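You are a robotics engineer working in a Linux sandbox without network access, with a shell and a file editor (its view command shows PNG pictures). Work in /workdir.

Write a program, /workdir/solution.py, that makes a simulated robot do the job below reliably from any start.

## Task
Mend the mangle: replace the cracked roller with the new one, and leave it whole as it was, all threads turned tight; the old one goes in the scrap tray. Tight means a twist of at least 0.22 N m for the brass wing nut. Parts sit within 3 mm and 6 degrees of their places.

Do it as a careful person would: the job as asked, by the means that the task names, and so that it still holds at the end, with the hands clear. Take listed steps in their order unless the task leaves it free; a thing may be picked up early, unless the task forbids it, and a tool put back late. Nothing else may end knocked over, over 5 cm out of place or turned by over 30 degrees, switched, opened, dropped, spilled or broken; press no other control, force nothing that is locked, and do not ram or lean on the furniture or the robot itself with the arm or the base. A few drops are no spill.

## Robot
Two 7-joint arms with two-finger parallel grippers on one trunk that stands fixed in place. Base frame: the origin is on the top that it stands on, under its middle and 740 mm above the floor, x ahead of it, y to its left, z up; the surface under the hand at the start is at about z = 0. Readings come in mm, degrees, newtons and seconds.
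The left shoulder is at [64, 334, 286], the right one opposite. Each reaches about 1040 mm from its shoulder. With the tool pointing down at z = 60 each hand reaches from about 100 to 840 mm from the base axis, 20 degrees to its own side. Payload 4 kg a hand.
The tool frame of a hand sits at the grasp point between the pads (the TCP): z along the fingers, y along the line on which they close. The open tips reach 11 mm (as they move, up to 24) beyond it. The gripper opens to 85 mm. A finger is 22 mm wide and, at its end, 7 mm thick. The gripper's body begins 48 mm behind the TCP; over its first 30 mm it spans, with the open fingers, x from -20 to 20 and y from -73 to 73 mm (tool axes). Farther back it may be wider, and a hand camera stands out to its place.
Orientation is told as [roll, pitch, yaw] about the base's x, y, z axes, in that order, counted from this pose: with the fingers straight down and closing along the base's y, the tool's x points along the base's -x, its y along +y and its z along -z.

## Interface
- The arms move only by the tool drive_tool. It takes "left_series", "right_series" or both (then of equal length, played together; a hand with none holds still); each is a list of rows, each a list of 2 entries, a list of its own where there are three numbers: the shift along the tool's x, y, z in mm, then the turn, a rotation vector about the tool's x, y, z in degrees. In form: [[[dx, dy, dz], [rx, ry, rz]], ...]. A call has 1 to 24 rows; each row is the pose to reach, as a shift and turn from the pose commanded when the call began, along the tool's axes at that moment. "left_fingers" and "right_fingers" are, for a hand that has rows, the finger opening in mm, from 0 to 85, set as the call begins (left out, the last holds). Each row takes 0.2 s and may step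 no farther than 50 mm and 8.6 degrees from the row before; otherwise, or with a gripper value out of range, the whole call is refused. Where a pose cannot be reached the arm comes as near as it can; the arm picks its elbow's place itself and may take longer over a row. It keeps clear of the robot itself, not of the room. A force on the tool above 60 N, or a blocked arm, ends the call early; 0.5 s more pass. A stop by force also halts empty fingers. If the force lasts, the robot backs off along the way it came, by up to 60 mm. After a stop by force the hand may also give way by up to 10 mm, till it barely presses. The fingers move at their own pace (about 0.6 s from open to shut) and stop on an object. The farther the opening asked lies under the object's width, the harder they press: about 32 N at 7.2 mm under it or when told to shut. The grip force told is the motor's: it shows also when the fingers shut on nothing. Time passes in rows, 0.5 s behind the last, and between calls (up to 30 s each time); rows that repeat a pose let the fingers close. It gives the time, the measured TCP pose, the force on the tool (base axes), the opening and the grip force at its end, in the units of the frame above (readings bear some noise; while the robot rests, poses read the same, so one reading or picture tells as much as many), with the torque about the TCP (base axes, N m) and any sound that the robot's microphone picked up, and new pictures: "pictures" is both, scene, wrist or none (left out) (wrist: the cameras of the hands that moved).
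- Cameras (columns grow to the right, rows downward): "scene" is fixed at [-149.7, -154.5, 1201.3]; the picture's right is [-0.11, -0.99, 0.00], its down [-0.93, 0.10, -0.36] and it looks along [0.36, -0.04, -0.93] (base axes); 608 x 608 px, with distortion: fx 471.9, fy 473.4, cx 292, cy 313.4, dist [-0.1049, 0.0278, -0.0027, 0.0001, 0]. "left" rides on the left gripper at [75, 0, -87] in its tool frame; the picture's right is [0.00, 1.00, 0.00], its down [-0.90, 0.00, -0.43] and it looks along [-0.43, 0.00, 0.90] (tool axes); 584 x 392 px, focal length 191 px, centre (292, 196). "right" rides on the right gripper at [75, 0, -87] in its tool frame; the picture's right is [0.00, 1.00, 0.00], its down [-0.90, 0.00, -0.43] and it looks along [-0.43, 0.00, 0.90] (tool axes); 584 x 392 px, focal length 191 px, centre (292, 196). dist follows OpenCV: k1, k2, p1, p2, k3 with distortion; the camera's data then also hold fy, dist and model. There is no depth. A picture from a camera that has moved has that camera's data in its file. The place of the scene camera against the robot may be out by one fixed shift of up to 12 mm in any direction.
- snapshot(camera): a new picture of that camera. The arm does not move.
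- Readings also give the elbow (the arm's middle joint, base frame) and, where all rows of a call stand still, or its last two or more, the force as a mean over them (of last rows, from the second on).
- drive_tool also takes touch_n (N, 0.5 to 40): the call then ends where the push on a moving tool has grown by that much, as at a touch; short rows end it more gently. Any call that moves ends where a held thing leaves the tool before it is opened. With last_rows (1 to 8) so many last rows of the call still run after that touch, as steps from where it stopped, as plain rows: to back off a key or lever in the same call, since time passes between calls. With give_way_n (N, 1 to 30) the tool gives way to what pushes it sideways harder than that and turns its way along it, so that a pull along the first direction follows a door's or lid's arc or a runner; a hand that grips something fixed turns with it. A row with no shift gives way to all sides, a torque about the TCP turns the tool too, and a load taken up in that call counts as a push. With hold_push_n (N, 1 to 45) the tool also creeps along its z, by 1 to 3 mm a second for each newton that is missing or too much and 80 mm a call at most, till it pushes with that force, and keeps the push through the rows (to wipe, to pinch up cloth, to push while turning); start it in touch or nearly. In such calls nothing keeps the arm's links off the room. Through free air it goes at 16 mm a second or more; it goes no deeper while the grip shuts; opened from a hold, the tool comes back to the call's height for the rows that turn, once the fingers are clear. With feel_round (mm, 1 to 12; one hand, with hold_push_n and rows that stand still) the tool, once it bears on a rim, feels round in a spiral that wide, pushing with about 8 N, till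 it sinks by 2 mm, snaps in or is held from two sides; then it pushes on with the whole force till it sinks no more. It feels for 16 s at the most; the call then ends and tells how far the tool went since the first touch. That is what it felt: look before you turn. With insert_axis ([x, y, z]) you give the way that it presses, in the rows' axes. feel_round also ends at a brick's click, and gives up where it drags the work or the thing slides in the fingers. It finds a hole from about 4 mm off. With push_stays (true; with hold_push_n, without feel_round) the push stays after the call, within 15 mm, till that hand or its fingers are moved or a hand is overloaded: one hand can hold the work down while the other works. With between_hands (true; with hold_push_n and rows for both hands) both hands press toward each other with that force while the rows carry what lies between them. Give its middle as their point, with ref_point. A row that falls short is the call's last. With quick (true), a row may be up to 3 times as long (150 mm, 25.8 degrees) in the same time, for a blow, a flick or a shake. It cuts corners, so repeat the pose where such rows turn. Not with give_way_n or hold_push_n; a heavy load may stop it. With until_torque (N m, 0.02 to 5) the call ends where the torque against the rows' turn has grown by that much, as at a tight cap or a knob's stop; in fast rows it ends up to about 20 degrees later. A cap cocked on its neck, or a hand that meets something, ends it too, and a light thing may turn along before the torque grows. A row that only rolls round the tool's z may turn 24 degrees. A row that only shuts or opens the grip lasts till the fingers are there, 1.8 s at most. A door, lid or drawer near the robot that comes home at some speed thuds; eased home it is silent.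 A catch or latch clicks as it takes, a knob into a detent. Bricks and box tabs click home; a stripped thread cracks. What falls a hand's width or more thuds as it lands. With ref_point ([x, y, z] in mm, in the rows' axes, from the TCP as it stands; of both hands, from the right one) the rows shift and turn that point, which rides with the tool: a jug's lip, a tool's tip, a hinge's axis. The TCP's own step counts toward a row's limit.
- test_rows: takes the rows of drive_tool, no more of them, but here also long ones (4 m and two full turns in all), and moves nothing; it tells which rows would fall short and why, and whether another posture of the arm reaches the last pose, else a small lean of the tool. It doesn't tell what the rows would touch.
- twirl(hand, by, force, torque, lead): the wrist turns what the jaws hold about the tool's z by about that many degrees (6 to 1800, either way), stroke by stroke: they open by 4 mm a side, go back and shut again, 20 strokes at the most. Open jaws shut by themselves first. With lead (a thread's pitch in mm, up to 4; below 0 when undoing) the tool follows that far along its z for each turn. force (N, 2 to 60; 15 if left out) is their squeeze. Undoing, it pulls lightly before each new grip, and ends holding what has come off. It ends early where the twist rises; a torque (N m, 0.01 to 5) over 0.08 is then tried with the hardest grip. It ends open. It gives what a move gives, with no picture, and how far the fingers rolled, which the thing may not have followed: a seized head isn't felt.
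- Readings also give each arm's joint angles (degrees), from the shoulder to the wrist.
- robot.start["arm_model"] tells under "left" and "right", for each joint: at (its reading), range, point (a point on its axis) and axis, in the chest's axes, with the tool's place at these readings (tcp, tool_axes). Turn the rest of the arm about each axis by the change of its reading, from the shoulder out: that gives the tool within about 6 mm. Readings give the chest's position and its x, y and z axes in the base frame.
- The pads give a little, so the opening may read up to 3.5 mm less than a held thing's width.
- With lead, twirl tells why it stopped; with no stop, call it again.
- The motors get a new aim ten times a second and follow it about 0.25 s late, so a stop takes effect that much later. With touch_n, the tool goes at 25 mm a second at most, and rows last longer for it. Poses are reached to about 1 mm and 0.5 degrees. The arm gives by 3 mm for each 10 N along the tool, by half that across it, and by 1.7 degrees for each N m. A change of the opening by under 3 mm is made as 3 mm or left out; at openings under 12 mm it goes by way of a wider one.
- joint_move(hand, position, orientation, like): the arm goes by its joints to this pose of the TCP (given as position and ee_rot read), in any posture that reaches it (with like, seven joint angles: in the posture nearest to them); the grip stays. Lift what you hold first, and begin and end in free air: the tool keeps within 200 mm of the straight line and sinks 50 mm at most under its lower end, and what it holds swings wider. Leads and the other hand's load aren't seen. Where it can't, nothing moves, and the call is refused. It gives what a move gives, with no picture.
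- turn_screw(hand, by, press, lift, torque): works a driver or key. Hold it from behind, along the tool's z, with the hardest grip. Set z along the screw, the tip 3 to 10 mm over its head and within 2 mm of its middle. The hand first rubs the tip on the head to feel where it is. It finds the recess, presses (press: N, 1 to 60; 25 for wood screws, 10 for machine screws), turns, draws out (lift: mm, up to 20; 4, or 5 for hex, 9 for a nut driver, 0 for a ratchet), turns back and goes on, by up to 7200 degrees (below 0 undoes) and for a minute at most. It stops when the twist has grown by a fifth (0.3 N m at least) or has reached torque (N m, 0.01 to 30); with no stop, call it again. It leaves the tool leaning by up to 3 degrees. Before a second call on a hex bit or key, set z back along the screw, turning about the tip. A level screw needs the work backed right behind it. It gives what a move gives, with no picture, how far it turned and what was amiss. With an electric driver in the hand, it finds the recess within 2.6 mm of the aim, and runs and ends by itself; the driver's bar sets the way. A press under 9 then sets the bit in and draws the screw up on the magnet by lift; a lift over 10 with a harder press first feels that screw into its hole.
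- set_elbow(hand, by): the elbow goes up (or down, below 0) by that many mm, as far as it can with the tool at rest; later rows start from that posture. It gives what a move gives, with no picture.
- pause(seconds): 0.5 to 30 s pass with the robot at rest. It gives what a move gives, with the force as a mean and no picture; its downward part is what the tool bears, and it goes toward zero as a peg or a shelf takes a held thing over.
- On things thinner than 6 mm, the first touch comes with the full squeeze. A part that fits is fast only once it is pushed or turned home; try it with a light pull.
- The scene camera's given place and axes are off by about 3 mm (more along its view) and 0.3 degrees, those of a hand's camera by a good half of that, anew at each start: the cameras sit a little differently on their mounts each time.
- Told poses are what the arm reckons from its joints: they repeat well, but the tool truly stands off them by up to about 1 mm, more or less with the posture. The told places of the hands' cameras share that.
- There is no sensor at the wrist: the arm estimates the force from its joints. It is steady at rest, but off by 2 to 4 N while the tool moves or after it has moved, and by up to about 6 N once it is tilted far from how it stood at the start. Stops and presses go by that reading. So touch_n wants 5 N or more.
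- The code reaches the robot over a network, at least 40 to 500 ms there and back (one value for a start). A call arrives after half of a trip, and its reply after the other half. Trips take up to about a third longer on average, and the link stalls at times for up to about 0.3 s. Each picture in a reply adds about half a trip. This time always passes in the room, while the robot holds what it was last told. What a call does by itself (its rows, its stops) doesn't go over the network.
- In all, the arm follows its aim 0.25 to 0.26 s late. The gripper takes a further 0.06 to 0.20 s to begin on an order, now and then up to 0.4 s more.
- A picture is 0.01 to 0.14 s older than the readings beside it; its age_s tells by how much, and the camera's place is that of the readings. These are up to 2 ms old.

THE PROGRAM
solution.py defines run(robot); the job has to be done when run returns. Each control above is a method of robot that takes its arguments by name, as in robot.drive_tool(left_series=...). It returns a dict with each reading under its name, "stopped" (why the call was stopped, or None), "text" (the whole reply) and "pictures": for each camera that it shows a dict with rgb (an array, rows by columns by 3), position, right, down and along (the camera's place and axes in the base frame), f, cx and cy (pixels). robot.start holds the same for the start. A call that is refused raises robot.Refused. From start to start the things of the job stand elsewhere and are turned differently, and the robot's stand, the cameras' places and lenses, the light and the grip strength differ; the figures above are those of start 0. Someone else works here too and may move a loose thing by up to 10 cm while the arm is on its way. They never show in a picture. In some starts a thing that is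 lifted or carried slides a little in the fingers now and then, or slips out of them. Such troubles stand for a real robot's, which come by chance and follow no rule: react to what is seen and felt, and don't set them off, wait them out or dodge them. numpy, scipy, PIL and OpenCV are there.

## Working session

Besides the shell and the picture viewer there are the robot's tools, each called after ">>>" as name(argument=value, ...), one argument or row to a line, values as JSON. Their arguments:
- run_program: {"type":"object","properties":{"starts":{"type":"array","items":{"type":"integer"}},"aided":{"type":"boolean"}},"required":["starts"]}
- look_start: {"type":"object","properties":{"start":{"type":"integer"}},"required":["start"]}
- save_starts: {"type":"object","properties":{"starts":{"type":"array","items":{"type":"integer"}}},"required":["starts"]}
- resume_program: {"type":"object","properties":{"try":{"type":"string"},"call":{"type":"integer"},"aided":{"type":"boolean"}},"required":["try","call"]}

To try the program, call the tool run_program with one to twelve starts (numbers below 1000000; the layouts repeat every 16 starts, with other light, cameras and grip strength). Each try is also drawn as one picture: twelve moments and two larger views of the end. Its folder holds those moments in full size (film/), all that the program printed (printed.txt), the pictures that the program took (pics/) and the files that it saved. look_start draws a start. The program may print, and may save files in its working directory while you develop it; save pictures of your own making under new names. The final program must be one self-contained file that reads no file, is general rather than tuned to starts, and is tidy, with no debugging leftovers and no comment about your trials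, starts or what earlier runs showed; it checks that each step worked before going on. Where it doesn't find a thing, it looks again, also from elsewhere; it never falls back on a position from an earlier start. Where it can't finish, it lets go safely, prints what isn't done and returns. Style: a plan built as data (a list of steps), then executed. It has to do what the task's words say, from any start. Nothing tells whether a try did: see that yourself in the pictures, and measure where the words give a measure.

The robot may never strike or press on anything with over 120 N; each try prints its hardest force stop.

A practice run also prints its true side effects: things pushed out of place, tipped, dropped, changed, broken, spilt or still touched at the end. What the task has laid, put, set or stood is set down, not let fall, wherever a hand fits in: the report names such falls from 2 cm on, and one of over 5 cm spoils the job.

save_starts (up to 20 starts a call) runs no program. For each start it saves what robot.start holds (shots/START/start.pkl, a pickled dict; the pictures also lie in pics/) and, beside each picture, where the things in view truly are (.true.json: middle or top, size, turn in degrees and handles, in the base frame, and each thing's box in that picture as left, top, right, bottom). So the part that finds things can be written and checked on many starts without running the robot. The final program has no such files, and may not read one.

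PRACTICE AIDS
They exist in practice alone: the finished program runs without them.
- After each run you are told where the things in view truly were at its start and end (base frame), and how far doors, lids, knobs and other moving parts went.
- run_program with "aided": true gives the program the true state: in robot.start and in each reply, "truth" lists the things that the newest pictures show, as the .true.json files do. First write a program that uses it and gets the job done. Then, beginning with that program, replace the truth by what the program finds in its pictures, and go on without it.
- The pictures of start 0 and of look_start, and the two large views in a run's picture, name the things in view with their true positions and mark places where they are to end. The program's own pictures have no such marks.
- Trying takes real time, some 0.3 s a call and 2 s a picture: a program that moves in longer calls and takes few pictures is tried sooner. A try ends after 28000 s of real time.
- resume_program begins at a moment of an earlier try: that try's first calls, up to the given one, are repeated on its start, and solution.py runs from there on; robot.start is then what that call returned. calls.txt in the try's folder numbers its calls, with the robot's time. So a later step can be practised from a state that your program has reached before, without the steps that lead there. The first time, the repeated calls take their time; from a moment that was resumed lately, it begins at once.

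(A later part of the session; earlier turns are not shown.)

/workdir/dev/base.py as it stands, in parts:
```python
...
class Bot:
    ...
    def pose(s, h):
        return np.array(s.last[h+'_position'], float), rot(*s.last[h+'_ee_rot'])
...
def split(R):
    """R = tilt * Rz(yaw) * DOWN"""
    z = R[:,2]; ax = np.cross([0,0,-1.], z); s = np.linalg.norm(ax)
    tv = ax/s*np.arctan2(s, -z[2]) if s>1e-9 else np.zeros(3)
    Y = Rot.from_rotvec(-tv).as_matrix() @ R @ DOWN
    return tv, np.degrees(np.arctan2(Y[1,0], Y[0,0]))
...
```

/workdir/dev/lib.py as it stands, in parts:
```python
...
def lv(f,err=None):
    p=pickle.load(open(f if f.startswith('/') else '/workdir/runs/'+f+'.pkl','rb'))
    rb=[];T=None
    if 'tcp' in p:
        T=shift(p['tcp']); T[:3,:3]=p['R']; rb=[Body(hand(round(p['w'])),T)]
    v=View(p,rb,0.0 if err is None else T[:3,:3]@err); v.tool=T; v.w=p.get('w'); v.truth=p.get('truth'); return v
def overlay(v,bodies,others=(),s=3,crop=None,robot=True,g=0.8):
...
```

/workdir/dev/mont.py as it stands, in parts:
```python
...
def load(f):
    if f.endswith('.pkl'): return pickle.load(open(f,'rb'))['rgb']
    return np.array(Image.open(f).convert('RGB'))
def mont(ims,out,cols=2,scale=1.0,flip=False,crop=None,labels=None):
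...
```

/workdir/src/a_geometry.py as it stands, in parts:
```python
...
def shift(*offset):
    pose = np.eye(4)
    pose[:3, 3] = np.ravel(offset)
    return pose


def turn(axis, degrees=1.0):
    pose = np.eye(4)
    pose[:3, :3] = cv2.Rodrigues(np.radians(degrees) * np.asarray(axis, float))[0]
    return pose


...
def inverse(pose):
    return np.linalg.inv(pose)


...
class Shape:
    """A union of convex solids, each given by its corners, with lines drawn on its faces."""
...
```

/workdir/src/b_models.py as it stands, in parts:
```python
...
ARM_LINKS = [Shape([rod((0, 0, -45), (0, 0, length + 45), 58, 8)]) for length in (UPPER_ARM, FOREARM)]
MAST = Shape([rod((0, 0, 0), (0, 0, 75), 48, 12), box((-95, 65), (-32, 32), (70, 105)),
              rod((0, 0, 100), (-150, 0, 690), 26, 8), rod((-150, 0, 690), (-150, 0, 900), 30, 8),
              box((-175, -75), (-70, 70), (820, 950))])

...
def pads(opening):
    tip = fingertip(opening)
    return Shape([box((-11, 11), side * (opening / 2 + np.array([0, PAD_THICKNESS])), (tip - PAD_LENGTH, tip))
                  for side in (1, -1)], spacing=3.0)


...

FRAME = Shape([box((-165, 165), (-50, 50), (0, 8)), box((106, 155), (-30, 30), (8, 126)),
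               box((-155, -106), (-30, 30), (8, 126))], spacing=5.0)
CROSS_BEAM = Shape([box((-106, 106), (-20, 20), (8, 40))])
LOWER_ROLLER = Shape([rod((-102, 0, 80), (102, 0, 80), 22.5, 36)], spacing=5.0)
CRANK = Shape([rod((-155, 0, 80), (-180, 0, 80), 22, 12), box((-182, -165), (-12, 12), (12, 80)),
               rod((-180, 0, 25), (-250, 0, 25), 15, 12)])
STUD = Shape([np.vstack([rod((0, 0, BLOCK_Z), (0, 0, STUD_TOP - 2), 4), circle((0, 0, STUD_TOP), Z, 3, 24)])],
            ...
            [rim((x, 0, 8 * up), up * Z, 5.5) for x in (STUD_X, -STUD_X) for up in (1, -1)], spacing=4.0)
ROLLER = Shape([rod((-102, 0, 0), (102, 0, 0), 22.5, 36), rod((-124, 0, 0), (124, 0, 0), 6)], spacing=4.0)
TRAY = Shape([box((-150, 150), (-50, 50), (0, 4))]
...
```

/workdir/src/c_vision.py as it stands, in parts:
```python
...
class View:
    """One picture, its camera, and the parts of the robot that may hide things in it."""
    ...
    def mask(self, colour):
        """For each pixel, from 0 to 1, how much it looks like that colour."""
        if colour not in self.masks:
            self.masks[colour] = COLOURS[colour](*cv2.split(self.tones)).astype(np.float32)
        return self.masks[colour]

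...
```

View /workdir/start0/pics/000_scene.png

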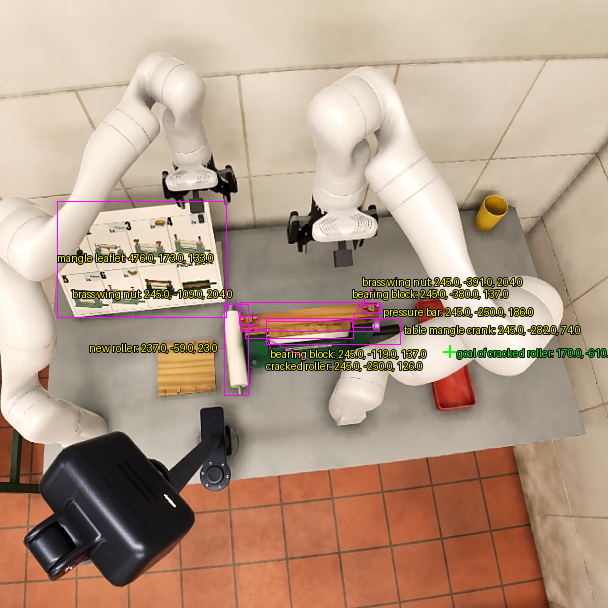

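```bash
cd /workdir; python dev/mont.py runs/010_start{0,6,10,13,14,20}/over.pkl -o dev/a.png -c 2; cat shots/0/pics/000_scene.true.json | head -c 3500; ls runs/010_start6
```

```text
{"time_s": 0.0, "things": [{"name": "new roller", "centre": [237.0, -59.0, 23.0], "size": [248.0, 45.0, 45.0], "yaw": -178.0, "tilt": 0, "foot_top_z": [0.0, 45.0], "box": [224, 304, 248, 395]}, {"name": "pressure bar", "centre": [245.0, -250.0, 186.0], "size": [320.0, 34.0, 16.0], "yaw": -90.0, "tilt": 0, "foot_top_z": [178.0, 194.0], "box": [240, 302, 379, 331]}, {"name": "bearing block", "centre": [245.0, -119.0, 137.0], "size": [49.0, 32.0, 22.0], "yaw": 90.0, "tilt": 0, "foot_top_z": [126.0, 148.0], "box": [245, 329, 266, 338]}, {"name": "bearing block", "centre": [245.0, -380.0, 137.0], "size": [49.0, 32.0, 22.0], "yaw": -90.0, "tilt": 0, "foot_top_z": [126.0, 148.0], "box": [352, 318, 374, 327]}, {"name": "brass wing nut", "centre": [245.0, -109.0, 204.0], "size": [41.0, 16.0, 21.0], "yaw": -90.0, "tilt": 0, "foot_top_z": [194.0, 215.0], "box": [239, 316, 258, 324]}, {"name": "brass wing nut", "centre": [245.0, -391.0, 204.0], "size": [41.0, 16.0, 21.0], "yaw": -90.0, "tilt": 0, "foot_top_z": [194.0, 215.0], "box": [362, 304, 380, 312]}, {"name": "cracked roller", "centre": [245.0, -250.0, 126.0], "size": [248.0, 45.0, 45.0], "yaw": -90.0, "tilt": 0, "foot_top_z": [103.0, 148.0], "box": [266, 321, 353, 338]}, {"name": "mangle scrap", "top": [170.0, -610.0, 4.0], "size": [94.0, 294.0], "yaw": -90.0}, {"name": "mangle leaflet", "centre": [476.0, 173.0, 133.0], "size": [420.0, 193.0, 265.0], "yaw": -90.0, "tilt": 0, "foot_top_z": [0.0, 265.0], "box": [57, 201, 226, 317]}, {"name": "table mangle crank", "centre": [245.0, -282.0, 74.0], "handles": [[245.0, -465.0, 25.0]], "moves": "turns",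 "axis": [0.0, -1.0, 0.0], "pivot": [245.0, -406.0, 80.0], "now": 0.0, "shut_open": [0.0, 360.0], "box": [266, 318, 400, 344]}]}b0_grip.pkl
b0_held.pkl
b0_hov.pkl
b0_left.pkl
b0_low.pkl
b0_open.pkl
b1_grip.pkl
b1_held.pkl
b1_hov.pkl
b1_left.pkl
b1_low.pkl
b1_open.pkl
bar_grip.pkl
bar_held.pkl
bar_hov.pkl
bar_left.pkl
bar_low.pkl
bar_open.pkl
calls.txt
empty0.pkl
empty1.pkl
empty2.pkl
film
film.png
n0_held.pkl
n0_hov.pkl
n0_left.pkl
n0_low.pkl
n0_open.pkl
n1_held.pkl
n1_hov.pkl
n1_left.pkl
n1_low.pkl
n1_open.pkl
old_grip.pkl
old_held.pkl
old_hov.pkl
old_left.pkl
old_low.pkl
old_open.pkl
over.pkl
pics
printed.txt
s0_grip.pkl
s0_held.pkl
s0_hov.pkl
s0_left.pkl
s0_low.pkl
s0_open.pkl
s1_grip.pkl
s1_held.pkl
s1_hov.pkl
s1_left.pkl
s1_low.pkl
s1_open.pkl
sc.pkl
solution.py
```

View /workdir/dev/a.png

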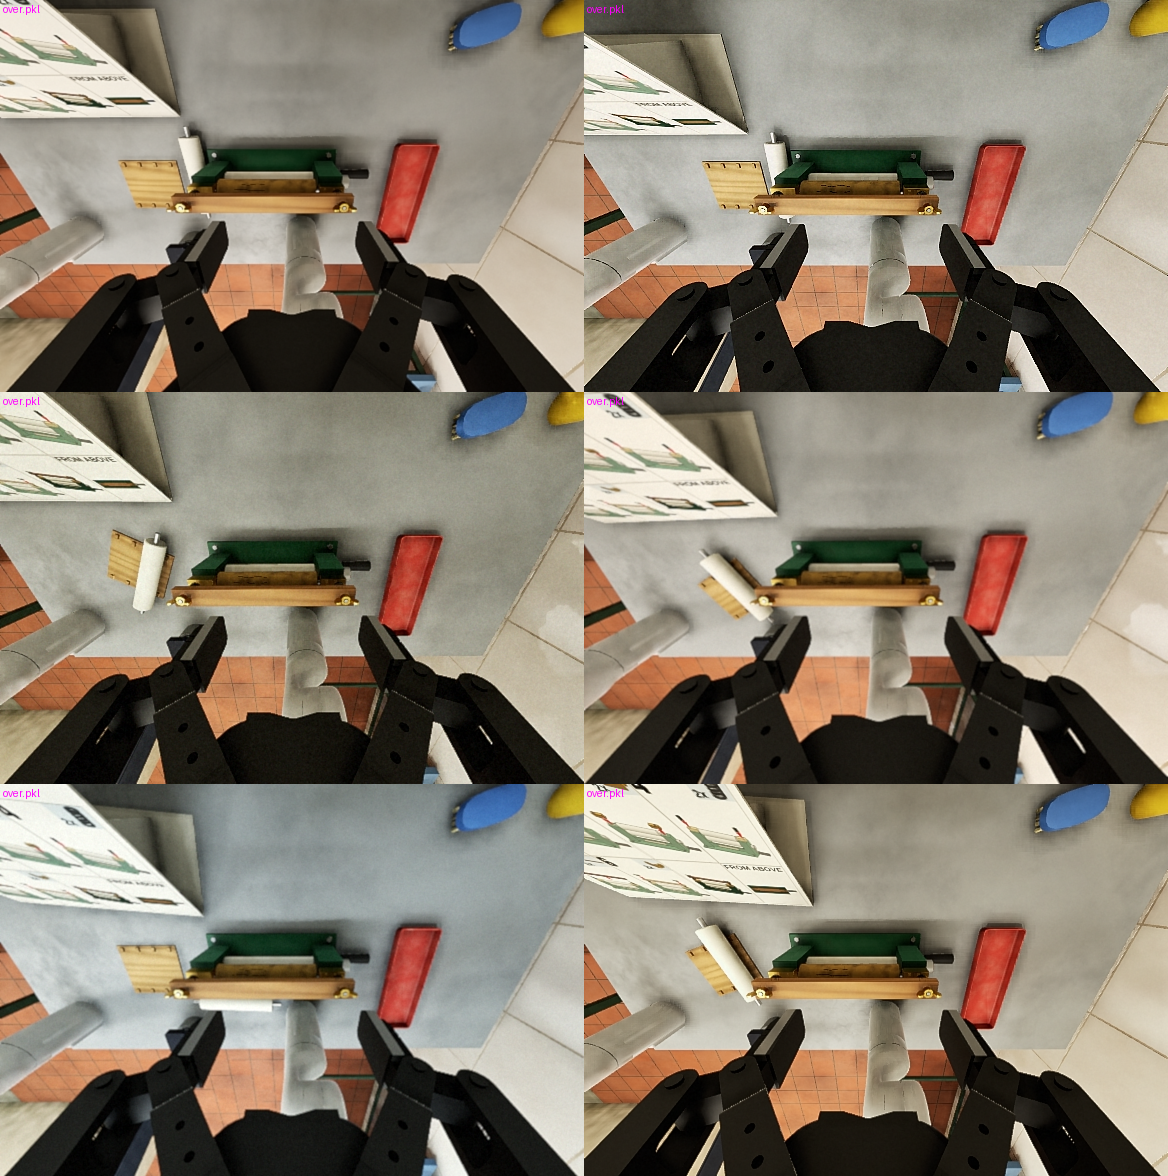

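```bash
cd /workdir; python dev/mont.py runs/010_start6/{n0_hov,n0_held,n0_left,bar_hov,bar_held,bar_left,s0_hov,s0_held,s1_left,b0_hov,b0_held,b0_left,old_hov,old_held,old_left}.pkl -o dev/a.png -c 3
```

```text
(no output)
```

View /workdir/dev/a.png

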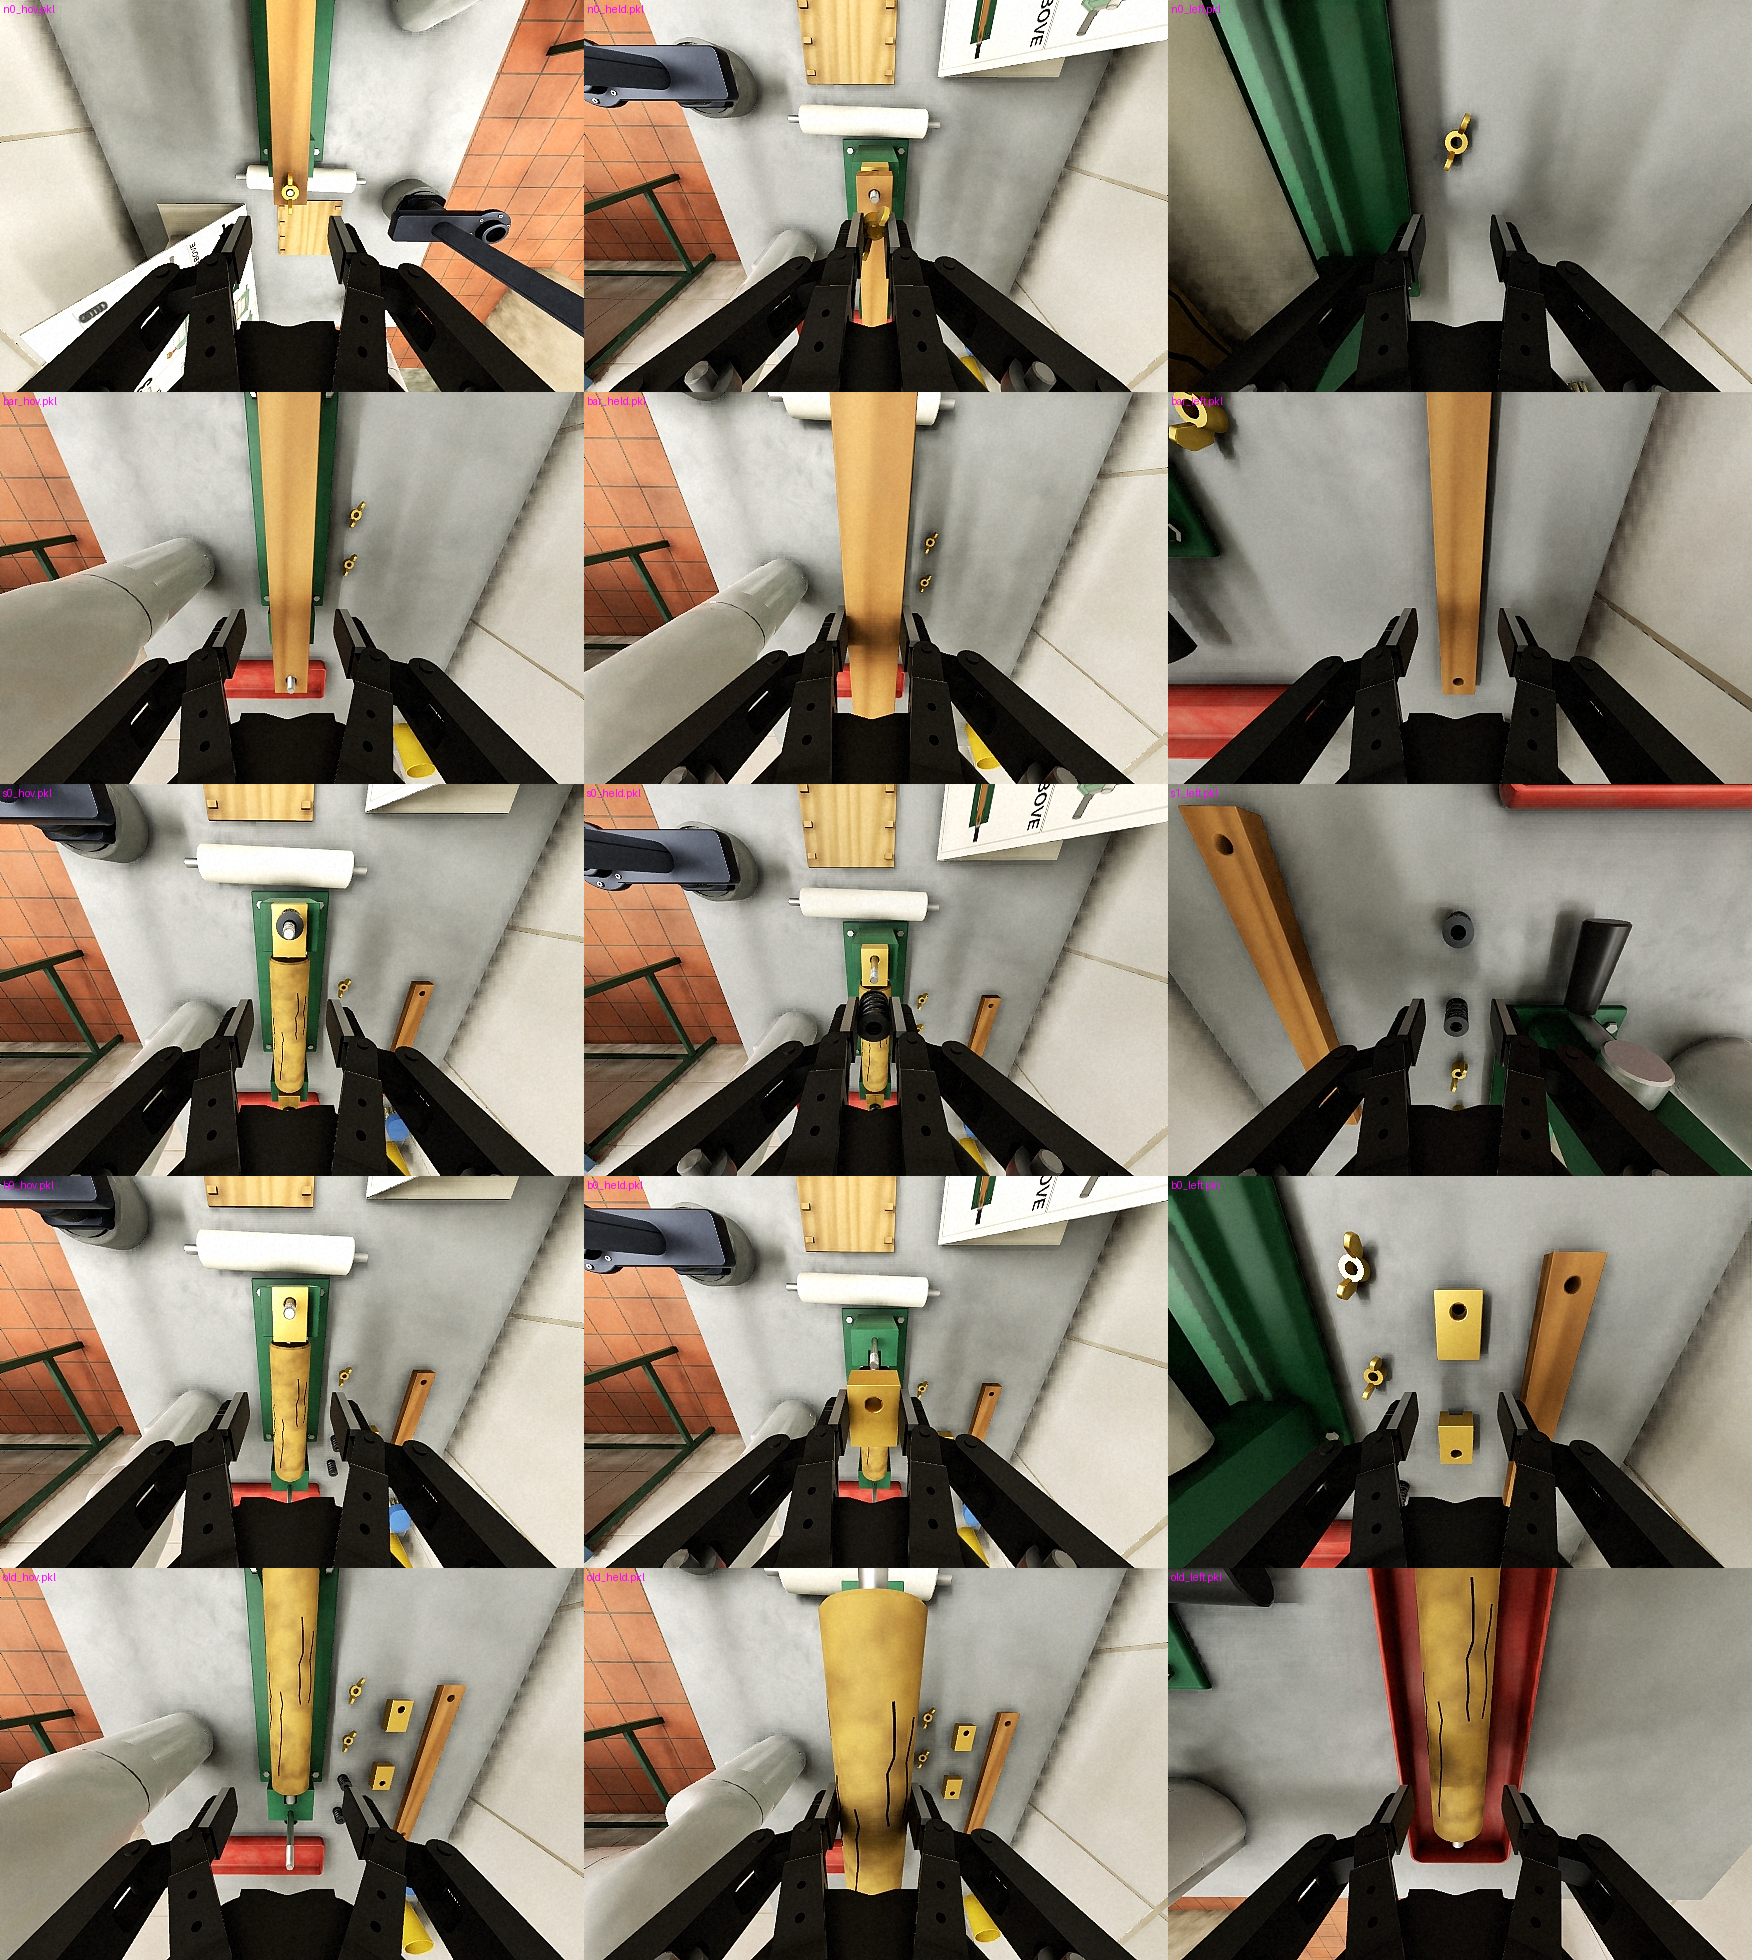

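```bash
cd /workdir; python - <<'E'
import re
s=open('src/b_models.py').read()
s=s.replace("box((-165, 165), (-50, 50), (0, 8))","box((-165, 165), (-60, 60), (0, 8))")
s=s.replace("rod((-102, 0, 80), (102, 0, 80), 22.5, 36)","rod((-100, 0, 80), (100, 0, 80), 22.5, 36)")
s=s.replace("rod((-102, 0, 0), (102, 0, 0), 22.5, 36)","rod((-100, 0, 0), (100, 0, 0), 22.5, 36)")
s=s.replace("rod((-180, 0, 25), (-250, 0, 25), 15, 12)","rod((-180, 0, 25), (-246, 0, 25), 13, 12)")
s=s.replace('''MAST = Shape([rod((0, 0, 0), (0, 0, 75), 48, 12), box((-95, 65), (-32, 32), (70, 105)),
              rod((0, 0, 100), (-150, 0, 690), 26, 8), rod((-150, 0, 690), (-150, 0, 900), 30, 8),
              box((-175, -75), (-70, 70), (820, 950))])''','''MAST = Shape([rod((0, 0, 0), (0, 0, 75), 48, 12), box((-130, 65), (-34, 34), (70, 130)),
              rod((-25, 0, 128), (-171, 0, 727), 32, 8), rod((-171, 0, 727), (-171, 0, 900), 34, 8),
              box((-200, -75), (-70, 70), (800, 950))])''')
open('src/b_models.py','w').write(s)
E
cat > dev/t_mask.py <<'E'
import sys; sys.path.insert(0,'/workdir/dev')
from lib import *
def show(v):
    im=np.zeros(v.rgb.shape,np.float32)+[60,0,120]
    for c,col in [('bench',(110,110,110)),('yellow',(255,220,0)),('green',(0,200,0)),('red',(255,0,0)),('black',(0,0,0)),('white',(255,255,255))]:
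        m=v.mask(c)[...,None]; im=im*(1-m)+m*np.array(col)
    return im.astype(np.uint8)
if __name__=='__main__':
    ims=[]
    for f in sys.argv[1:]:
        if f.startswith('S'):
            i,c=f[1:].split(':'); v=View(pickle.load(open(f'/workdir/shots/{i}/start.pkl','rb'))['pictures'][c],[])
        else: v=lv(f)
        ims+=[v.rgb,show(v)]
    mont(ims,'/workdir/dev/a.png',4,0.75)
E
python dev/t_mask.py 010_start6/over 010_start14/over 010_start20/s1_left 010_start13/b0_left 010_start10/old_hov 010_start14/s0_hov S4:left S4:right S1:left S2:left S9:right S11:left
```

```text
(no output)
```

View /workdir/dev/a.png

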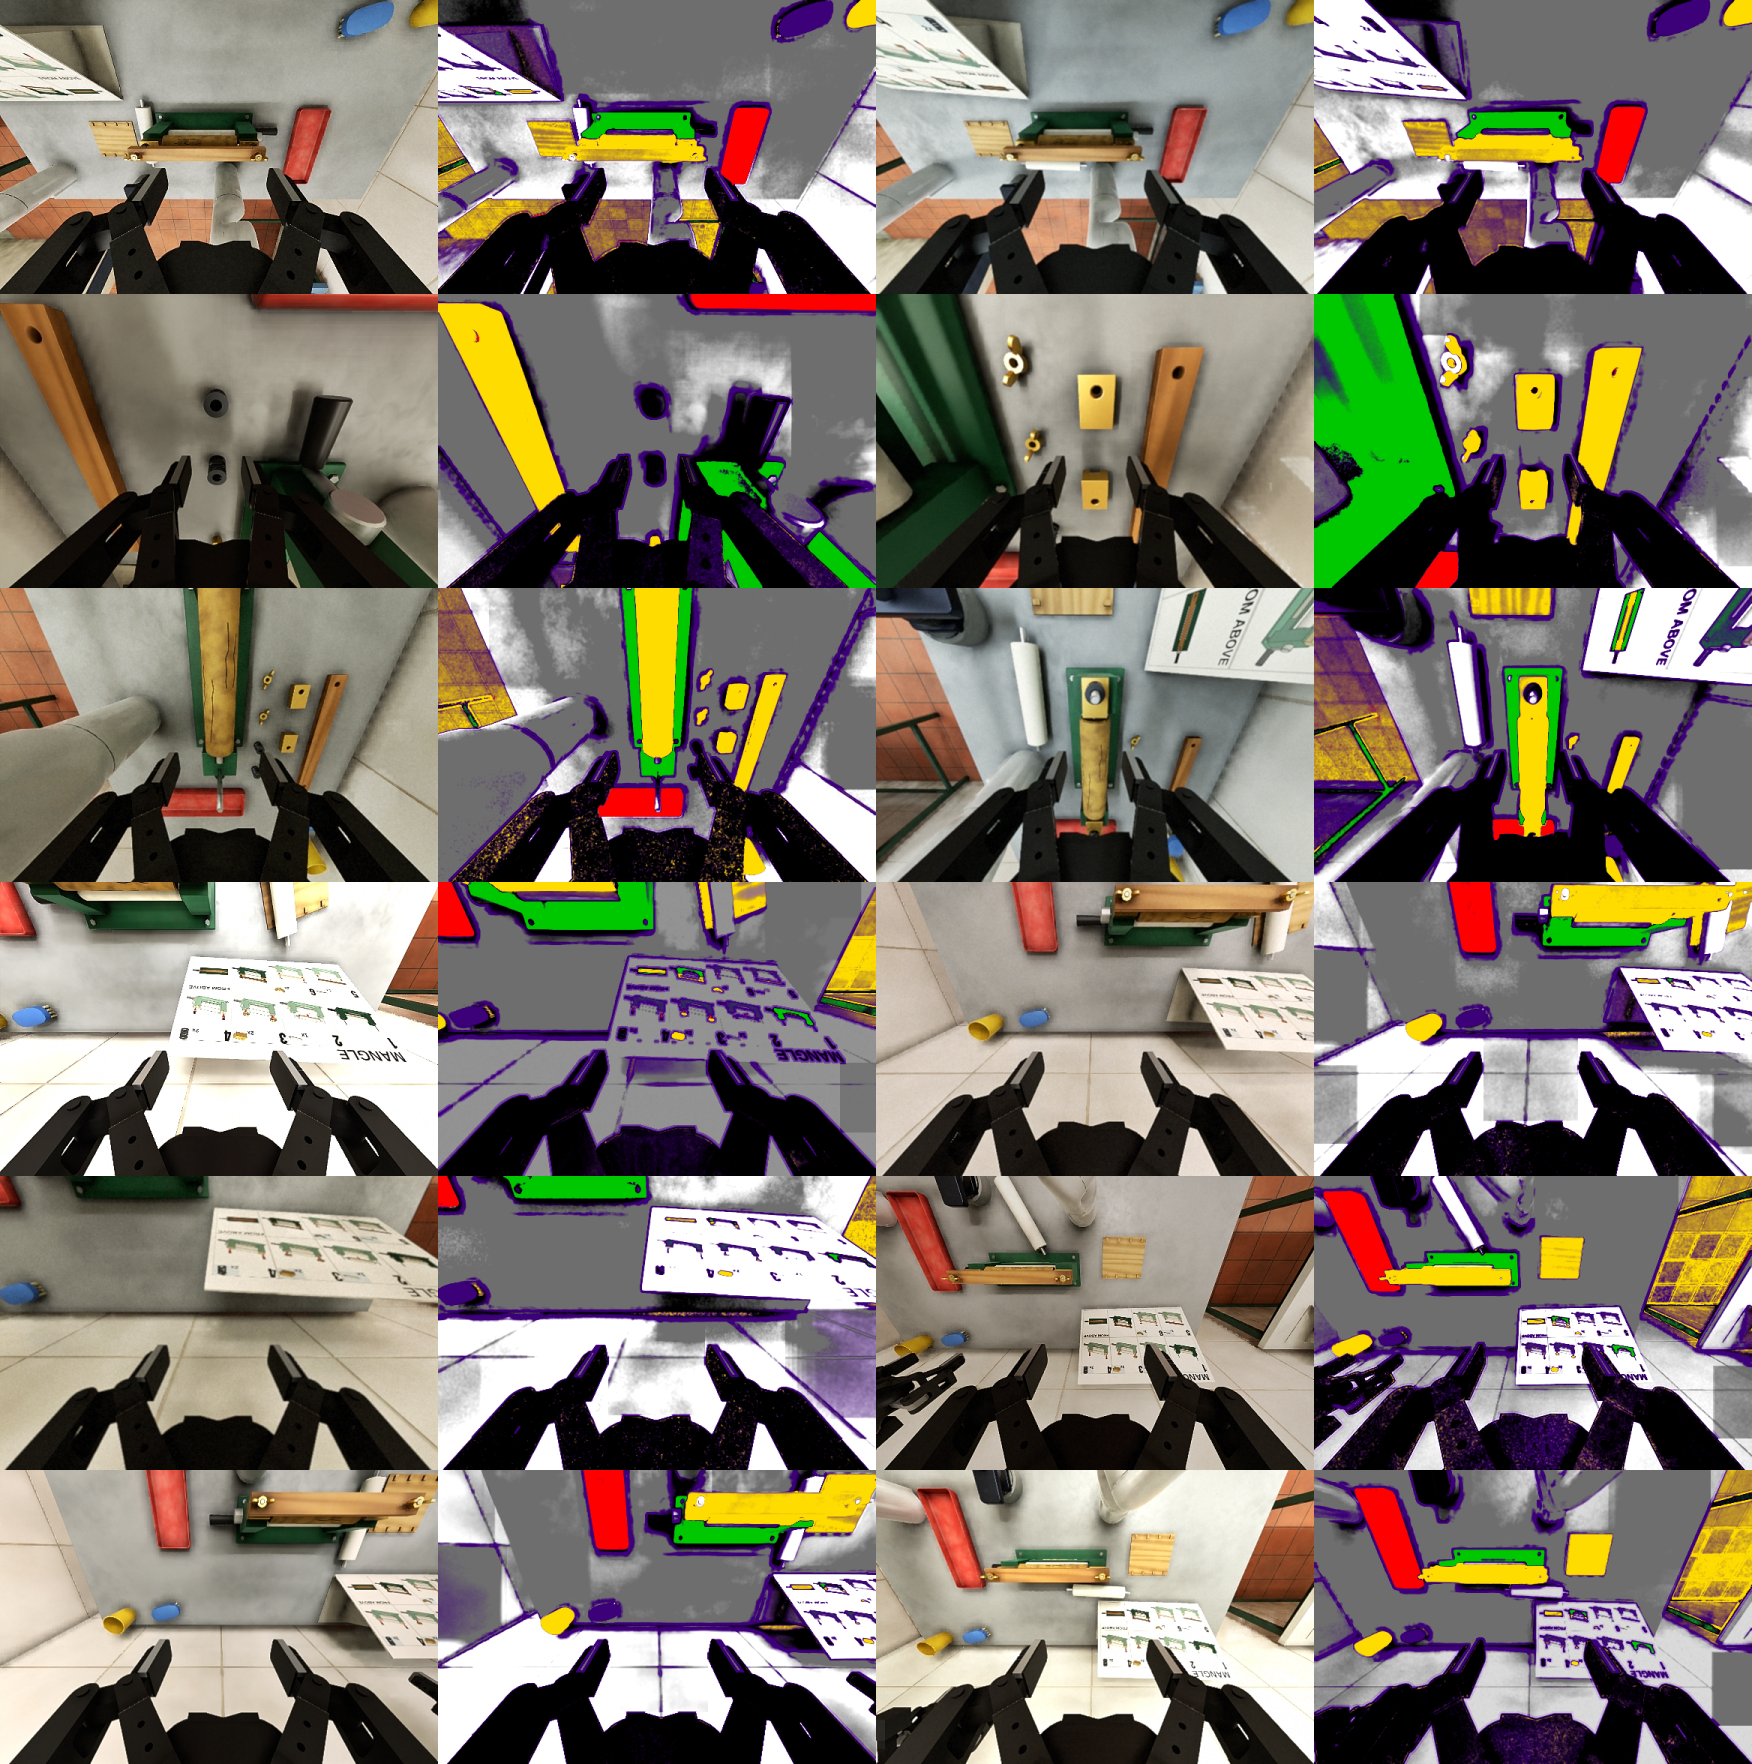

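```bash
cd /workdir; grep -h -i -A3 "test_rows\|fall short\|would" runs/00*/printed.txt | head -20 | cut -c1-600; cat > dev/t_fit.py <<'E'
import sys; sys.path.insert(0,'/workdir/dev')
from lib import *
ims=[]
for s in (0,6,10,13,14,20):
    for n in ('over','empty2','n0_hov','bar_hov','old_hov','s1_left','n0_left'):
        v=lv(f'010_start{s}/{n}'); v.robot_bodies=[]
        t=time.time(); f=fit([Body(pads(v.w),HERE,'black')],v.tool,[v],[],PLACE_ONLY,4,v.tool)
        print(s,n,v.w,(inverse(v.tool)@f.pose)[:3,3],round(f.support,2),f.count,round(time.time()-t,2))
        if s in(6,20) and n in('over','n0_left'): ims.append(overlay(v,[Body(pads(v.w),f.pose)],s=4,crop=(180,200,404,310),g=0.5))
mont(ims,'/workdir/dev/a.png',2)
E
python dev/t_fit.py
```

```text
    r = robot.test_rows(right_series=[[[0,0,-100],[0,0,0]], [[0,0,-2000],[0,0,0]]]); print(r)
    return self._answer()
           ~~~~~~~~~~~~^^
0 over 85.1 [ 0.98 -0.87  3.53] 0.43 126 0.02
0 empty2 85.1 [2.   0.35 3.55] 0.48 126 0.01
0 n0_hov 52.5 [-0.73  0.18  4.75] 0.48 126 0.01
0 bar_hov 60.2 [ 2.28 -0.01  3.26] 0.4 126 0.01
0 old_hov 70.7 [2.04 0.04 2.92] 0.46 126 0.01
0 s1_left 45.4 [-0.38 -0.42  4.44] 0.47 126 0.01
0 n0_left 45.1 [1.73 0.22 3.98] 0.46 126 0.01
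6 over 85.2 [ 2.72 -1.46  0.76] 0.43 126 0.01
6 empty2 85.2 [ 0.33 -0.71  1.04] 0.46 126 0.01
6 n0_hov 52.4 [ 0.37 -2.12  1.28] 0.56 126 0.01
6 bar_hov 60.0 [ 0.56 -0.73  0.86] 0.43 126 0.01
6 old_hov 70.8 [ 0.36 -0.81  1.2 ] 0.49 126 0.01
6 s1_left 45.2 [ 0.04 -2.48 -0.18] 0.55 126 0.01
6 n0_left 44.8 [ 0.8  -0.86  0.94] 0.53 126 0.01
10 over 85.2 [ 1.65  0.27 -0.98] 0.4 126 0.01
10 empty2 85.2 [ 1.94 -0.18  0.68] 0.43 126 0.01
10 n0_hov 52.3 [0.63 0.48 0.69] 0.54 126 0.01
10 bar_hov 60.0 [ 3.23  0.24 -0.69] 0.34 126 0.01
10 old_hov 70.8 [2.24 0.31 0.86] 0.43 126 0.01
10 s1_left 45.1 [0.03 0.73 0.4 ] 0.5 126 0.01
10 n0_left 45.1 [ 1.71  0.26 -0.19] 0.47 126 0.01
13 over 85.2 [ 2.38  1.42 -2.17] 0.44 126 0.01
13 empty2 84.9 [ 2.14  0.72 -0.23] 0.44 126 0.01
13 n0_hov 52.4 [ 3.03  1.43 -1.84] 0.43 126 0.01
13 bar_hov 60.1 [ 2.46  0.67 -0.66] 0.38 126 0.01
13 old_hov 70.7 [ 2.35  0.61 -2.25] 0.48 126 0.01
13 s1_left 45.3 [ 2.75  1.15 -2.04] 0.4 126 0.01
13 n0_left 45.0 [ 2.17  0.89 -2.44] 0.45 126 0.01
14 over 85.3 [-0.08 -0.73 -1.48] 0.48 126 0.01
14 empty2 85.3 [ 1.11 -0.86 -1.79] 0.47 126 0.01
14 n0_hov 52.5 [ 0.65 -0.15 -1.88] 0.47 126 0.01
14 bar_hov 60.1 [ 1.5  -1.   -2.69] 0.49 126 0.01
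14 old_hov 70.8 [ 1.12 -1.03 -2.06] 0.45 126 0.01
14 s1_left 45.1 [ 0.29 -0.02 -2.2 ] 0.42 126 0.01
14 n0_left 44.7 [ 2.23 -1.21 -3.57] 0.45 126 0.01
20 over 85.0 [ 3.07 -2.75 -2.15] 0.37 126 0.01
20 empty2 84.6 [ 3.12 -1.62 -2.3 ] 0.37 126 0.01
20 n0_hov 52.3 [ 1.39 -2.84 -1.48] 0.54 126 0.01
20 bar_hov 60.1 [ 2.14 -2.41 -2.34] 0.38 126 0.01
20 old_hov 71.0 [ 2.21 -2.46 -1.02] 0.38 126 0.01
20 s1_left 45.2 [ 1.37 -2.8  -1.6 ] 0.5 126 0.01
20 n0_left 44.9 [ 1.98 -2.15 -2.09] 0.51 126 0.01
```

View /workdir/dev/a.png

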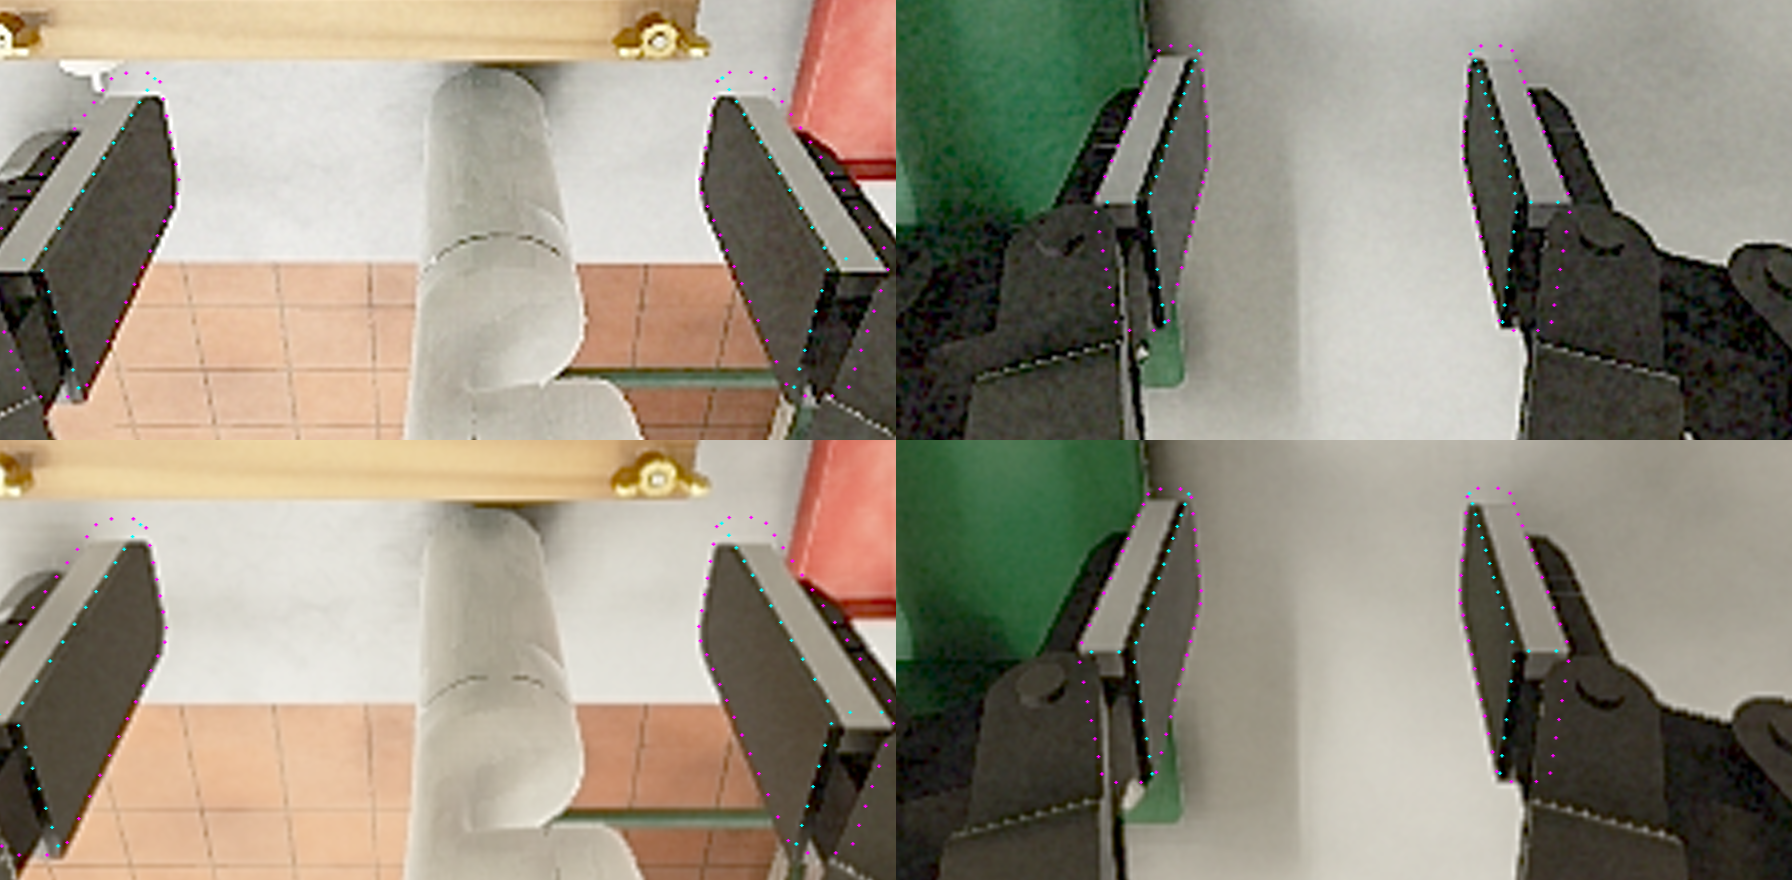

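```bash
cd /workdir; cat > dev/t_fit2.py <<'E'
import sys; sys.path.insert(0,'/workdir/dev')
from lib import *
M=shift(245,-250,0)@turn(Z,90)
ENDS=[shift(STUD_X,0,0),turn(Z,180)@shift(STUD_X,0,0)]
def asm(on):
    B=[Body(s,HERE) for s in (FRAME,CROSS_BEAM,LOWER_ROLLER)]+[Body(STUD,e) for e in ENDS]
    for i,e in enumerate(ENDS):
        if f'n{i}' in on: B.append(Body(NUT,e@shift(0,0,NUT_Z)))
        if f's{i}' in on: B.append(Body(SPRING,e@shift(0,0,163)))
        if f'b{i}' in on: B.append(Body(BLOCK,e@shift(0,0,BLOCK_Z)))
    if 'bar' in on: B.append(Body(BAR,shift(0,0,186)))
    if 'old' in on: B.append(Body(ROLLER,shift(0,0,ROLLER_Z)))
    return B
order=['n0','n1','bar','s0','s1','b1','b0','old']
def on_at(n):
    if n=='over': return order
    if n.startswith('empty'): return []
    k,w=n.split('_'); i=order.index(k)
    return order[i:] if w in('hov','grip') else order[i+1:]
if __name__=='__main__':
  ims=[]
  for s in (0,6,10,13,14,20):
    for n in ('over','n0_hov','n1_hov','bar_hov','s0_hov','s1_hov','b1_hov','b0_hov','old_hov','empty0','empty1'):
        v=lv(f'010_start{s}/{n}'); B=asm(on_at(n))
        t=time.time(); f=fit(B,M,[v],[Body(CRANK,M)],PLACE_ONLY,5)
        print(s,n,v.tool[:3,:3].T@(f.pose[:3,3]-M[:3,3]),round(f.support,2),f.count,round(time.time()-t,2))
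        if s==6 and n in('n1_hov','s1_hov','empty0','empty1'): ims.append(overlay(v,[Body(b.shape,f.pose@b.pose) for b in B],s=4,crop=(180,0,404,260),g=0.7))
  mont(ims,'/workdir/dev/a.png',2,0.9)
E
python dev/t_fit2.py
```

```text
0 over [-0.81 -1.61  7.51] 0.61 1065 0.12
0 n0_hov [-1.53 -0.18  5.33] 0.65 370 0.03
0 n1_hov [-1.75 -0.36  5.31] 0.65 580 0.03
0 bar_hov [ 1.25 -0.11  4.97] 0.64 356 0.03
0 s0_hov [ 0.14 -0.05  6.32] 0.58 608 0.03
0 s1_hov [-2.47 -0.07  5.44] 0.61 579 0.03
0 b1_hov [-1.36 -0.23  5.99] 0.58 592 0.03
0 b0_hov [0.95 0.29 5.33] 0.56 594 0.03
0 old_hov [1.23 0.58 4.37] 0.56 418 0.02
0 empty0 [0.58 0.2  6.52] 0.58 500 0.02
0 empty1 [0.25 0.05 6.4 ] 0.5 392 0.03
6 over [-0.96 -1.98  2.02] 0.71 1063 0.04
6 n0_hov [ 0.51 -1.36  1.32] 0.76 367 0.03
6 n1_hov [-0.62 -0.99  2.31] 0.81 585 0.04
6 bar_hov [-1.56 -1.45  1.45] 0.78 356 0.03
6 s0_hov [-1.25 -0.81  2.06] 0.75 590 0.03
6 s1_hov [-0.26 -1.11  1.79] 0.75 579 0.03
6 b1_hov [-0.76 -2.17  0.93] 0.73 569 0.03
6 b0_hov [-0.68 -1.34  1.64] 0.73 569 0.03
6 old_hov [ 0.37 -1.53  0.34] 0.73 418 0.02
6 empty0 [-0.53 -1.34  1.9 ] 0.71 478 0.02
6 empty1 [ 0.08 -1.23  2.18] 0.63 361 0.03
10 over [-1.15  0.97  3.98] 0.67 1068 0.04
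10 n0_hov [0.52 0.6  0.99] 0.68 366 0.03
10 n1_hov [-0.22  0.97  2.06] 0.67 585 0.04
10 bar_hov [ 1.08 -0.08  0.42] 0.64 354 0.03
10 s0_hov [-0.04  0.14  2.07] 0.63 591 0.03
10 s1_hov [-0.35  0.95  2.11] 0.62 578 0.03
10 b1_hov [-0.43  0.95  2.26] 0.62 571 0.03
10 b0_hov [-0.14 -0.14  1.41] 0.59 585 0.03
10 old_hov [0.98 0.25 0.37] 0.61 416 0.02
10 empty0 [ 0.11 -0.15  1.84] 0.61 493 0.02
10 empty1 [ 0.65 -0.68  2.18] 0.55 373 0.03
13 over [-1.53  2.14  4.21] 0.55 1067 0.04
13 n0_hov [ 1.89  2.31 -0.7 ] 0.52 364 0.03
13 n1_hov [0.84 1.97 0.8 ] 0.52 585 0.03
13 bar_hov [ 2.07  0.78 -1.41] 0.54 330 0.03
13 s0_hov [0.09 0.85 1.5 ] 0.49 582 0.03
13 s1_hov [ 0.75  1.97 -0.14] 0.48 583 0.03
13 b1_hov [ 0.83  1.5  -2.1 ] 0.48 563 0.03
13 b0_hov [1.42 0.37 0.76] 0.48 571 0.03
13 old_hov [ 0.87  1.03 -0.34] 0.49 414 0.02
13 empty0 [0.93 0.67 1.64] 0.52 481 0.02
13 empty1 [1.75 0.44 2.01] 0.44 359 0.03
14 over [-2.84 -2.19  2.71] 0.52 1063 0.04
14 n0_hov [-1.88 -0.37  1.11] 0.55 368 0.03
14 n1_hov [-1.07 -0.77  0.45] 0.54 578 0.04
14 bar_hov [ 0.75 -0.1  -2.79] 0.52 342 0.03
14 s0_hov [-0.85 -0.84  1.19] 0.47 590 0.03
14 s1_hov [-1.47 -0.19 -0.47] 0.48 575 0.03
14 b1_hov [-1.58  0.27  0.03] 0.49 561 0.03
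14 b0_hov [-0.09 -1.26 -0.15] 0.45 573 0.03
14 old_hov [-2.79 -1.17  2.07] 0.45 422 0.02
14 empty0 [-1.18 -1.07 -0.05] 0.45 473 0.02
14 empty1 [-0.04 -0.89  1.32] 0.42 371 0.03
20 over [ 1.92 -3.11 -0.94] 0.66 1064 0.04
20 n0_hov [ 0.43 -2.85 -1.55] 0.69 399 0.03
20 n1_hov [ 0.26 -3.45 -0.82] 0.72 631 0.04
20 bar_hov [ 1.31 -2.37 -2.41] 0.57 346 0.03
20 s0_hov [ 0.88 -2.01 -0.79] 0.62 590 0.03
20 s1_hov [ 0.13 -3.42 -0.8 ] 0.6 571 0.03
20 b1_hov [ 1.26 -3.25 -1.24] 0.61 551 0.03
20 b0_hov [ 1.23 -1.41 -1.16] 0.65 579 0.03
20 old_hov [ 2.1  -1.58 -2.88] 0.61 412 0.02
20 empty0 [ 1.03 -1.42 -1.32] 0.64 475 0.02
20 empty1 [ 1.29 -1.1  -0.53] 0.62 344 0.03
```

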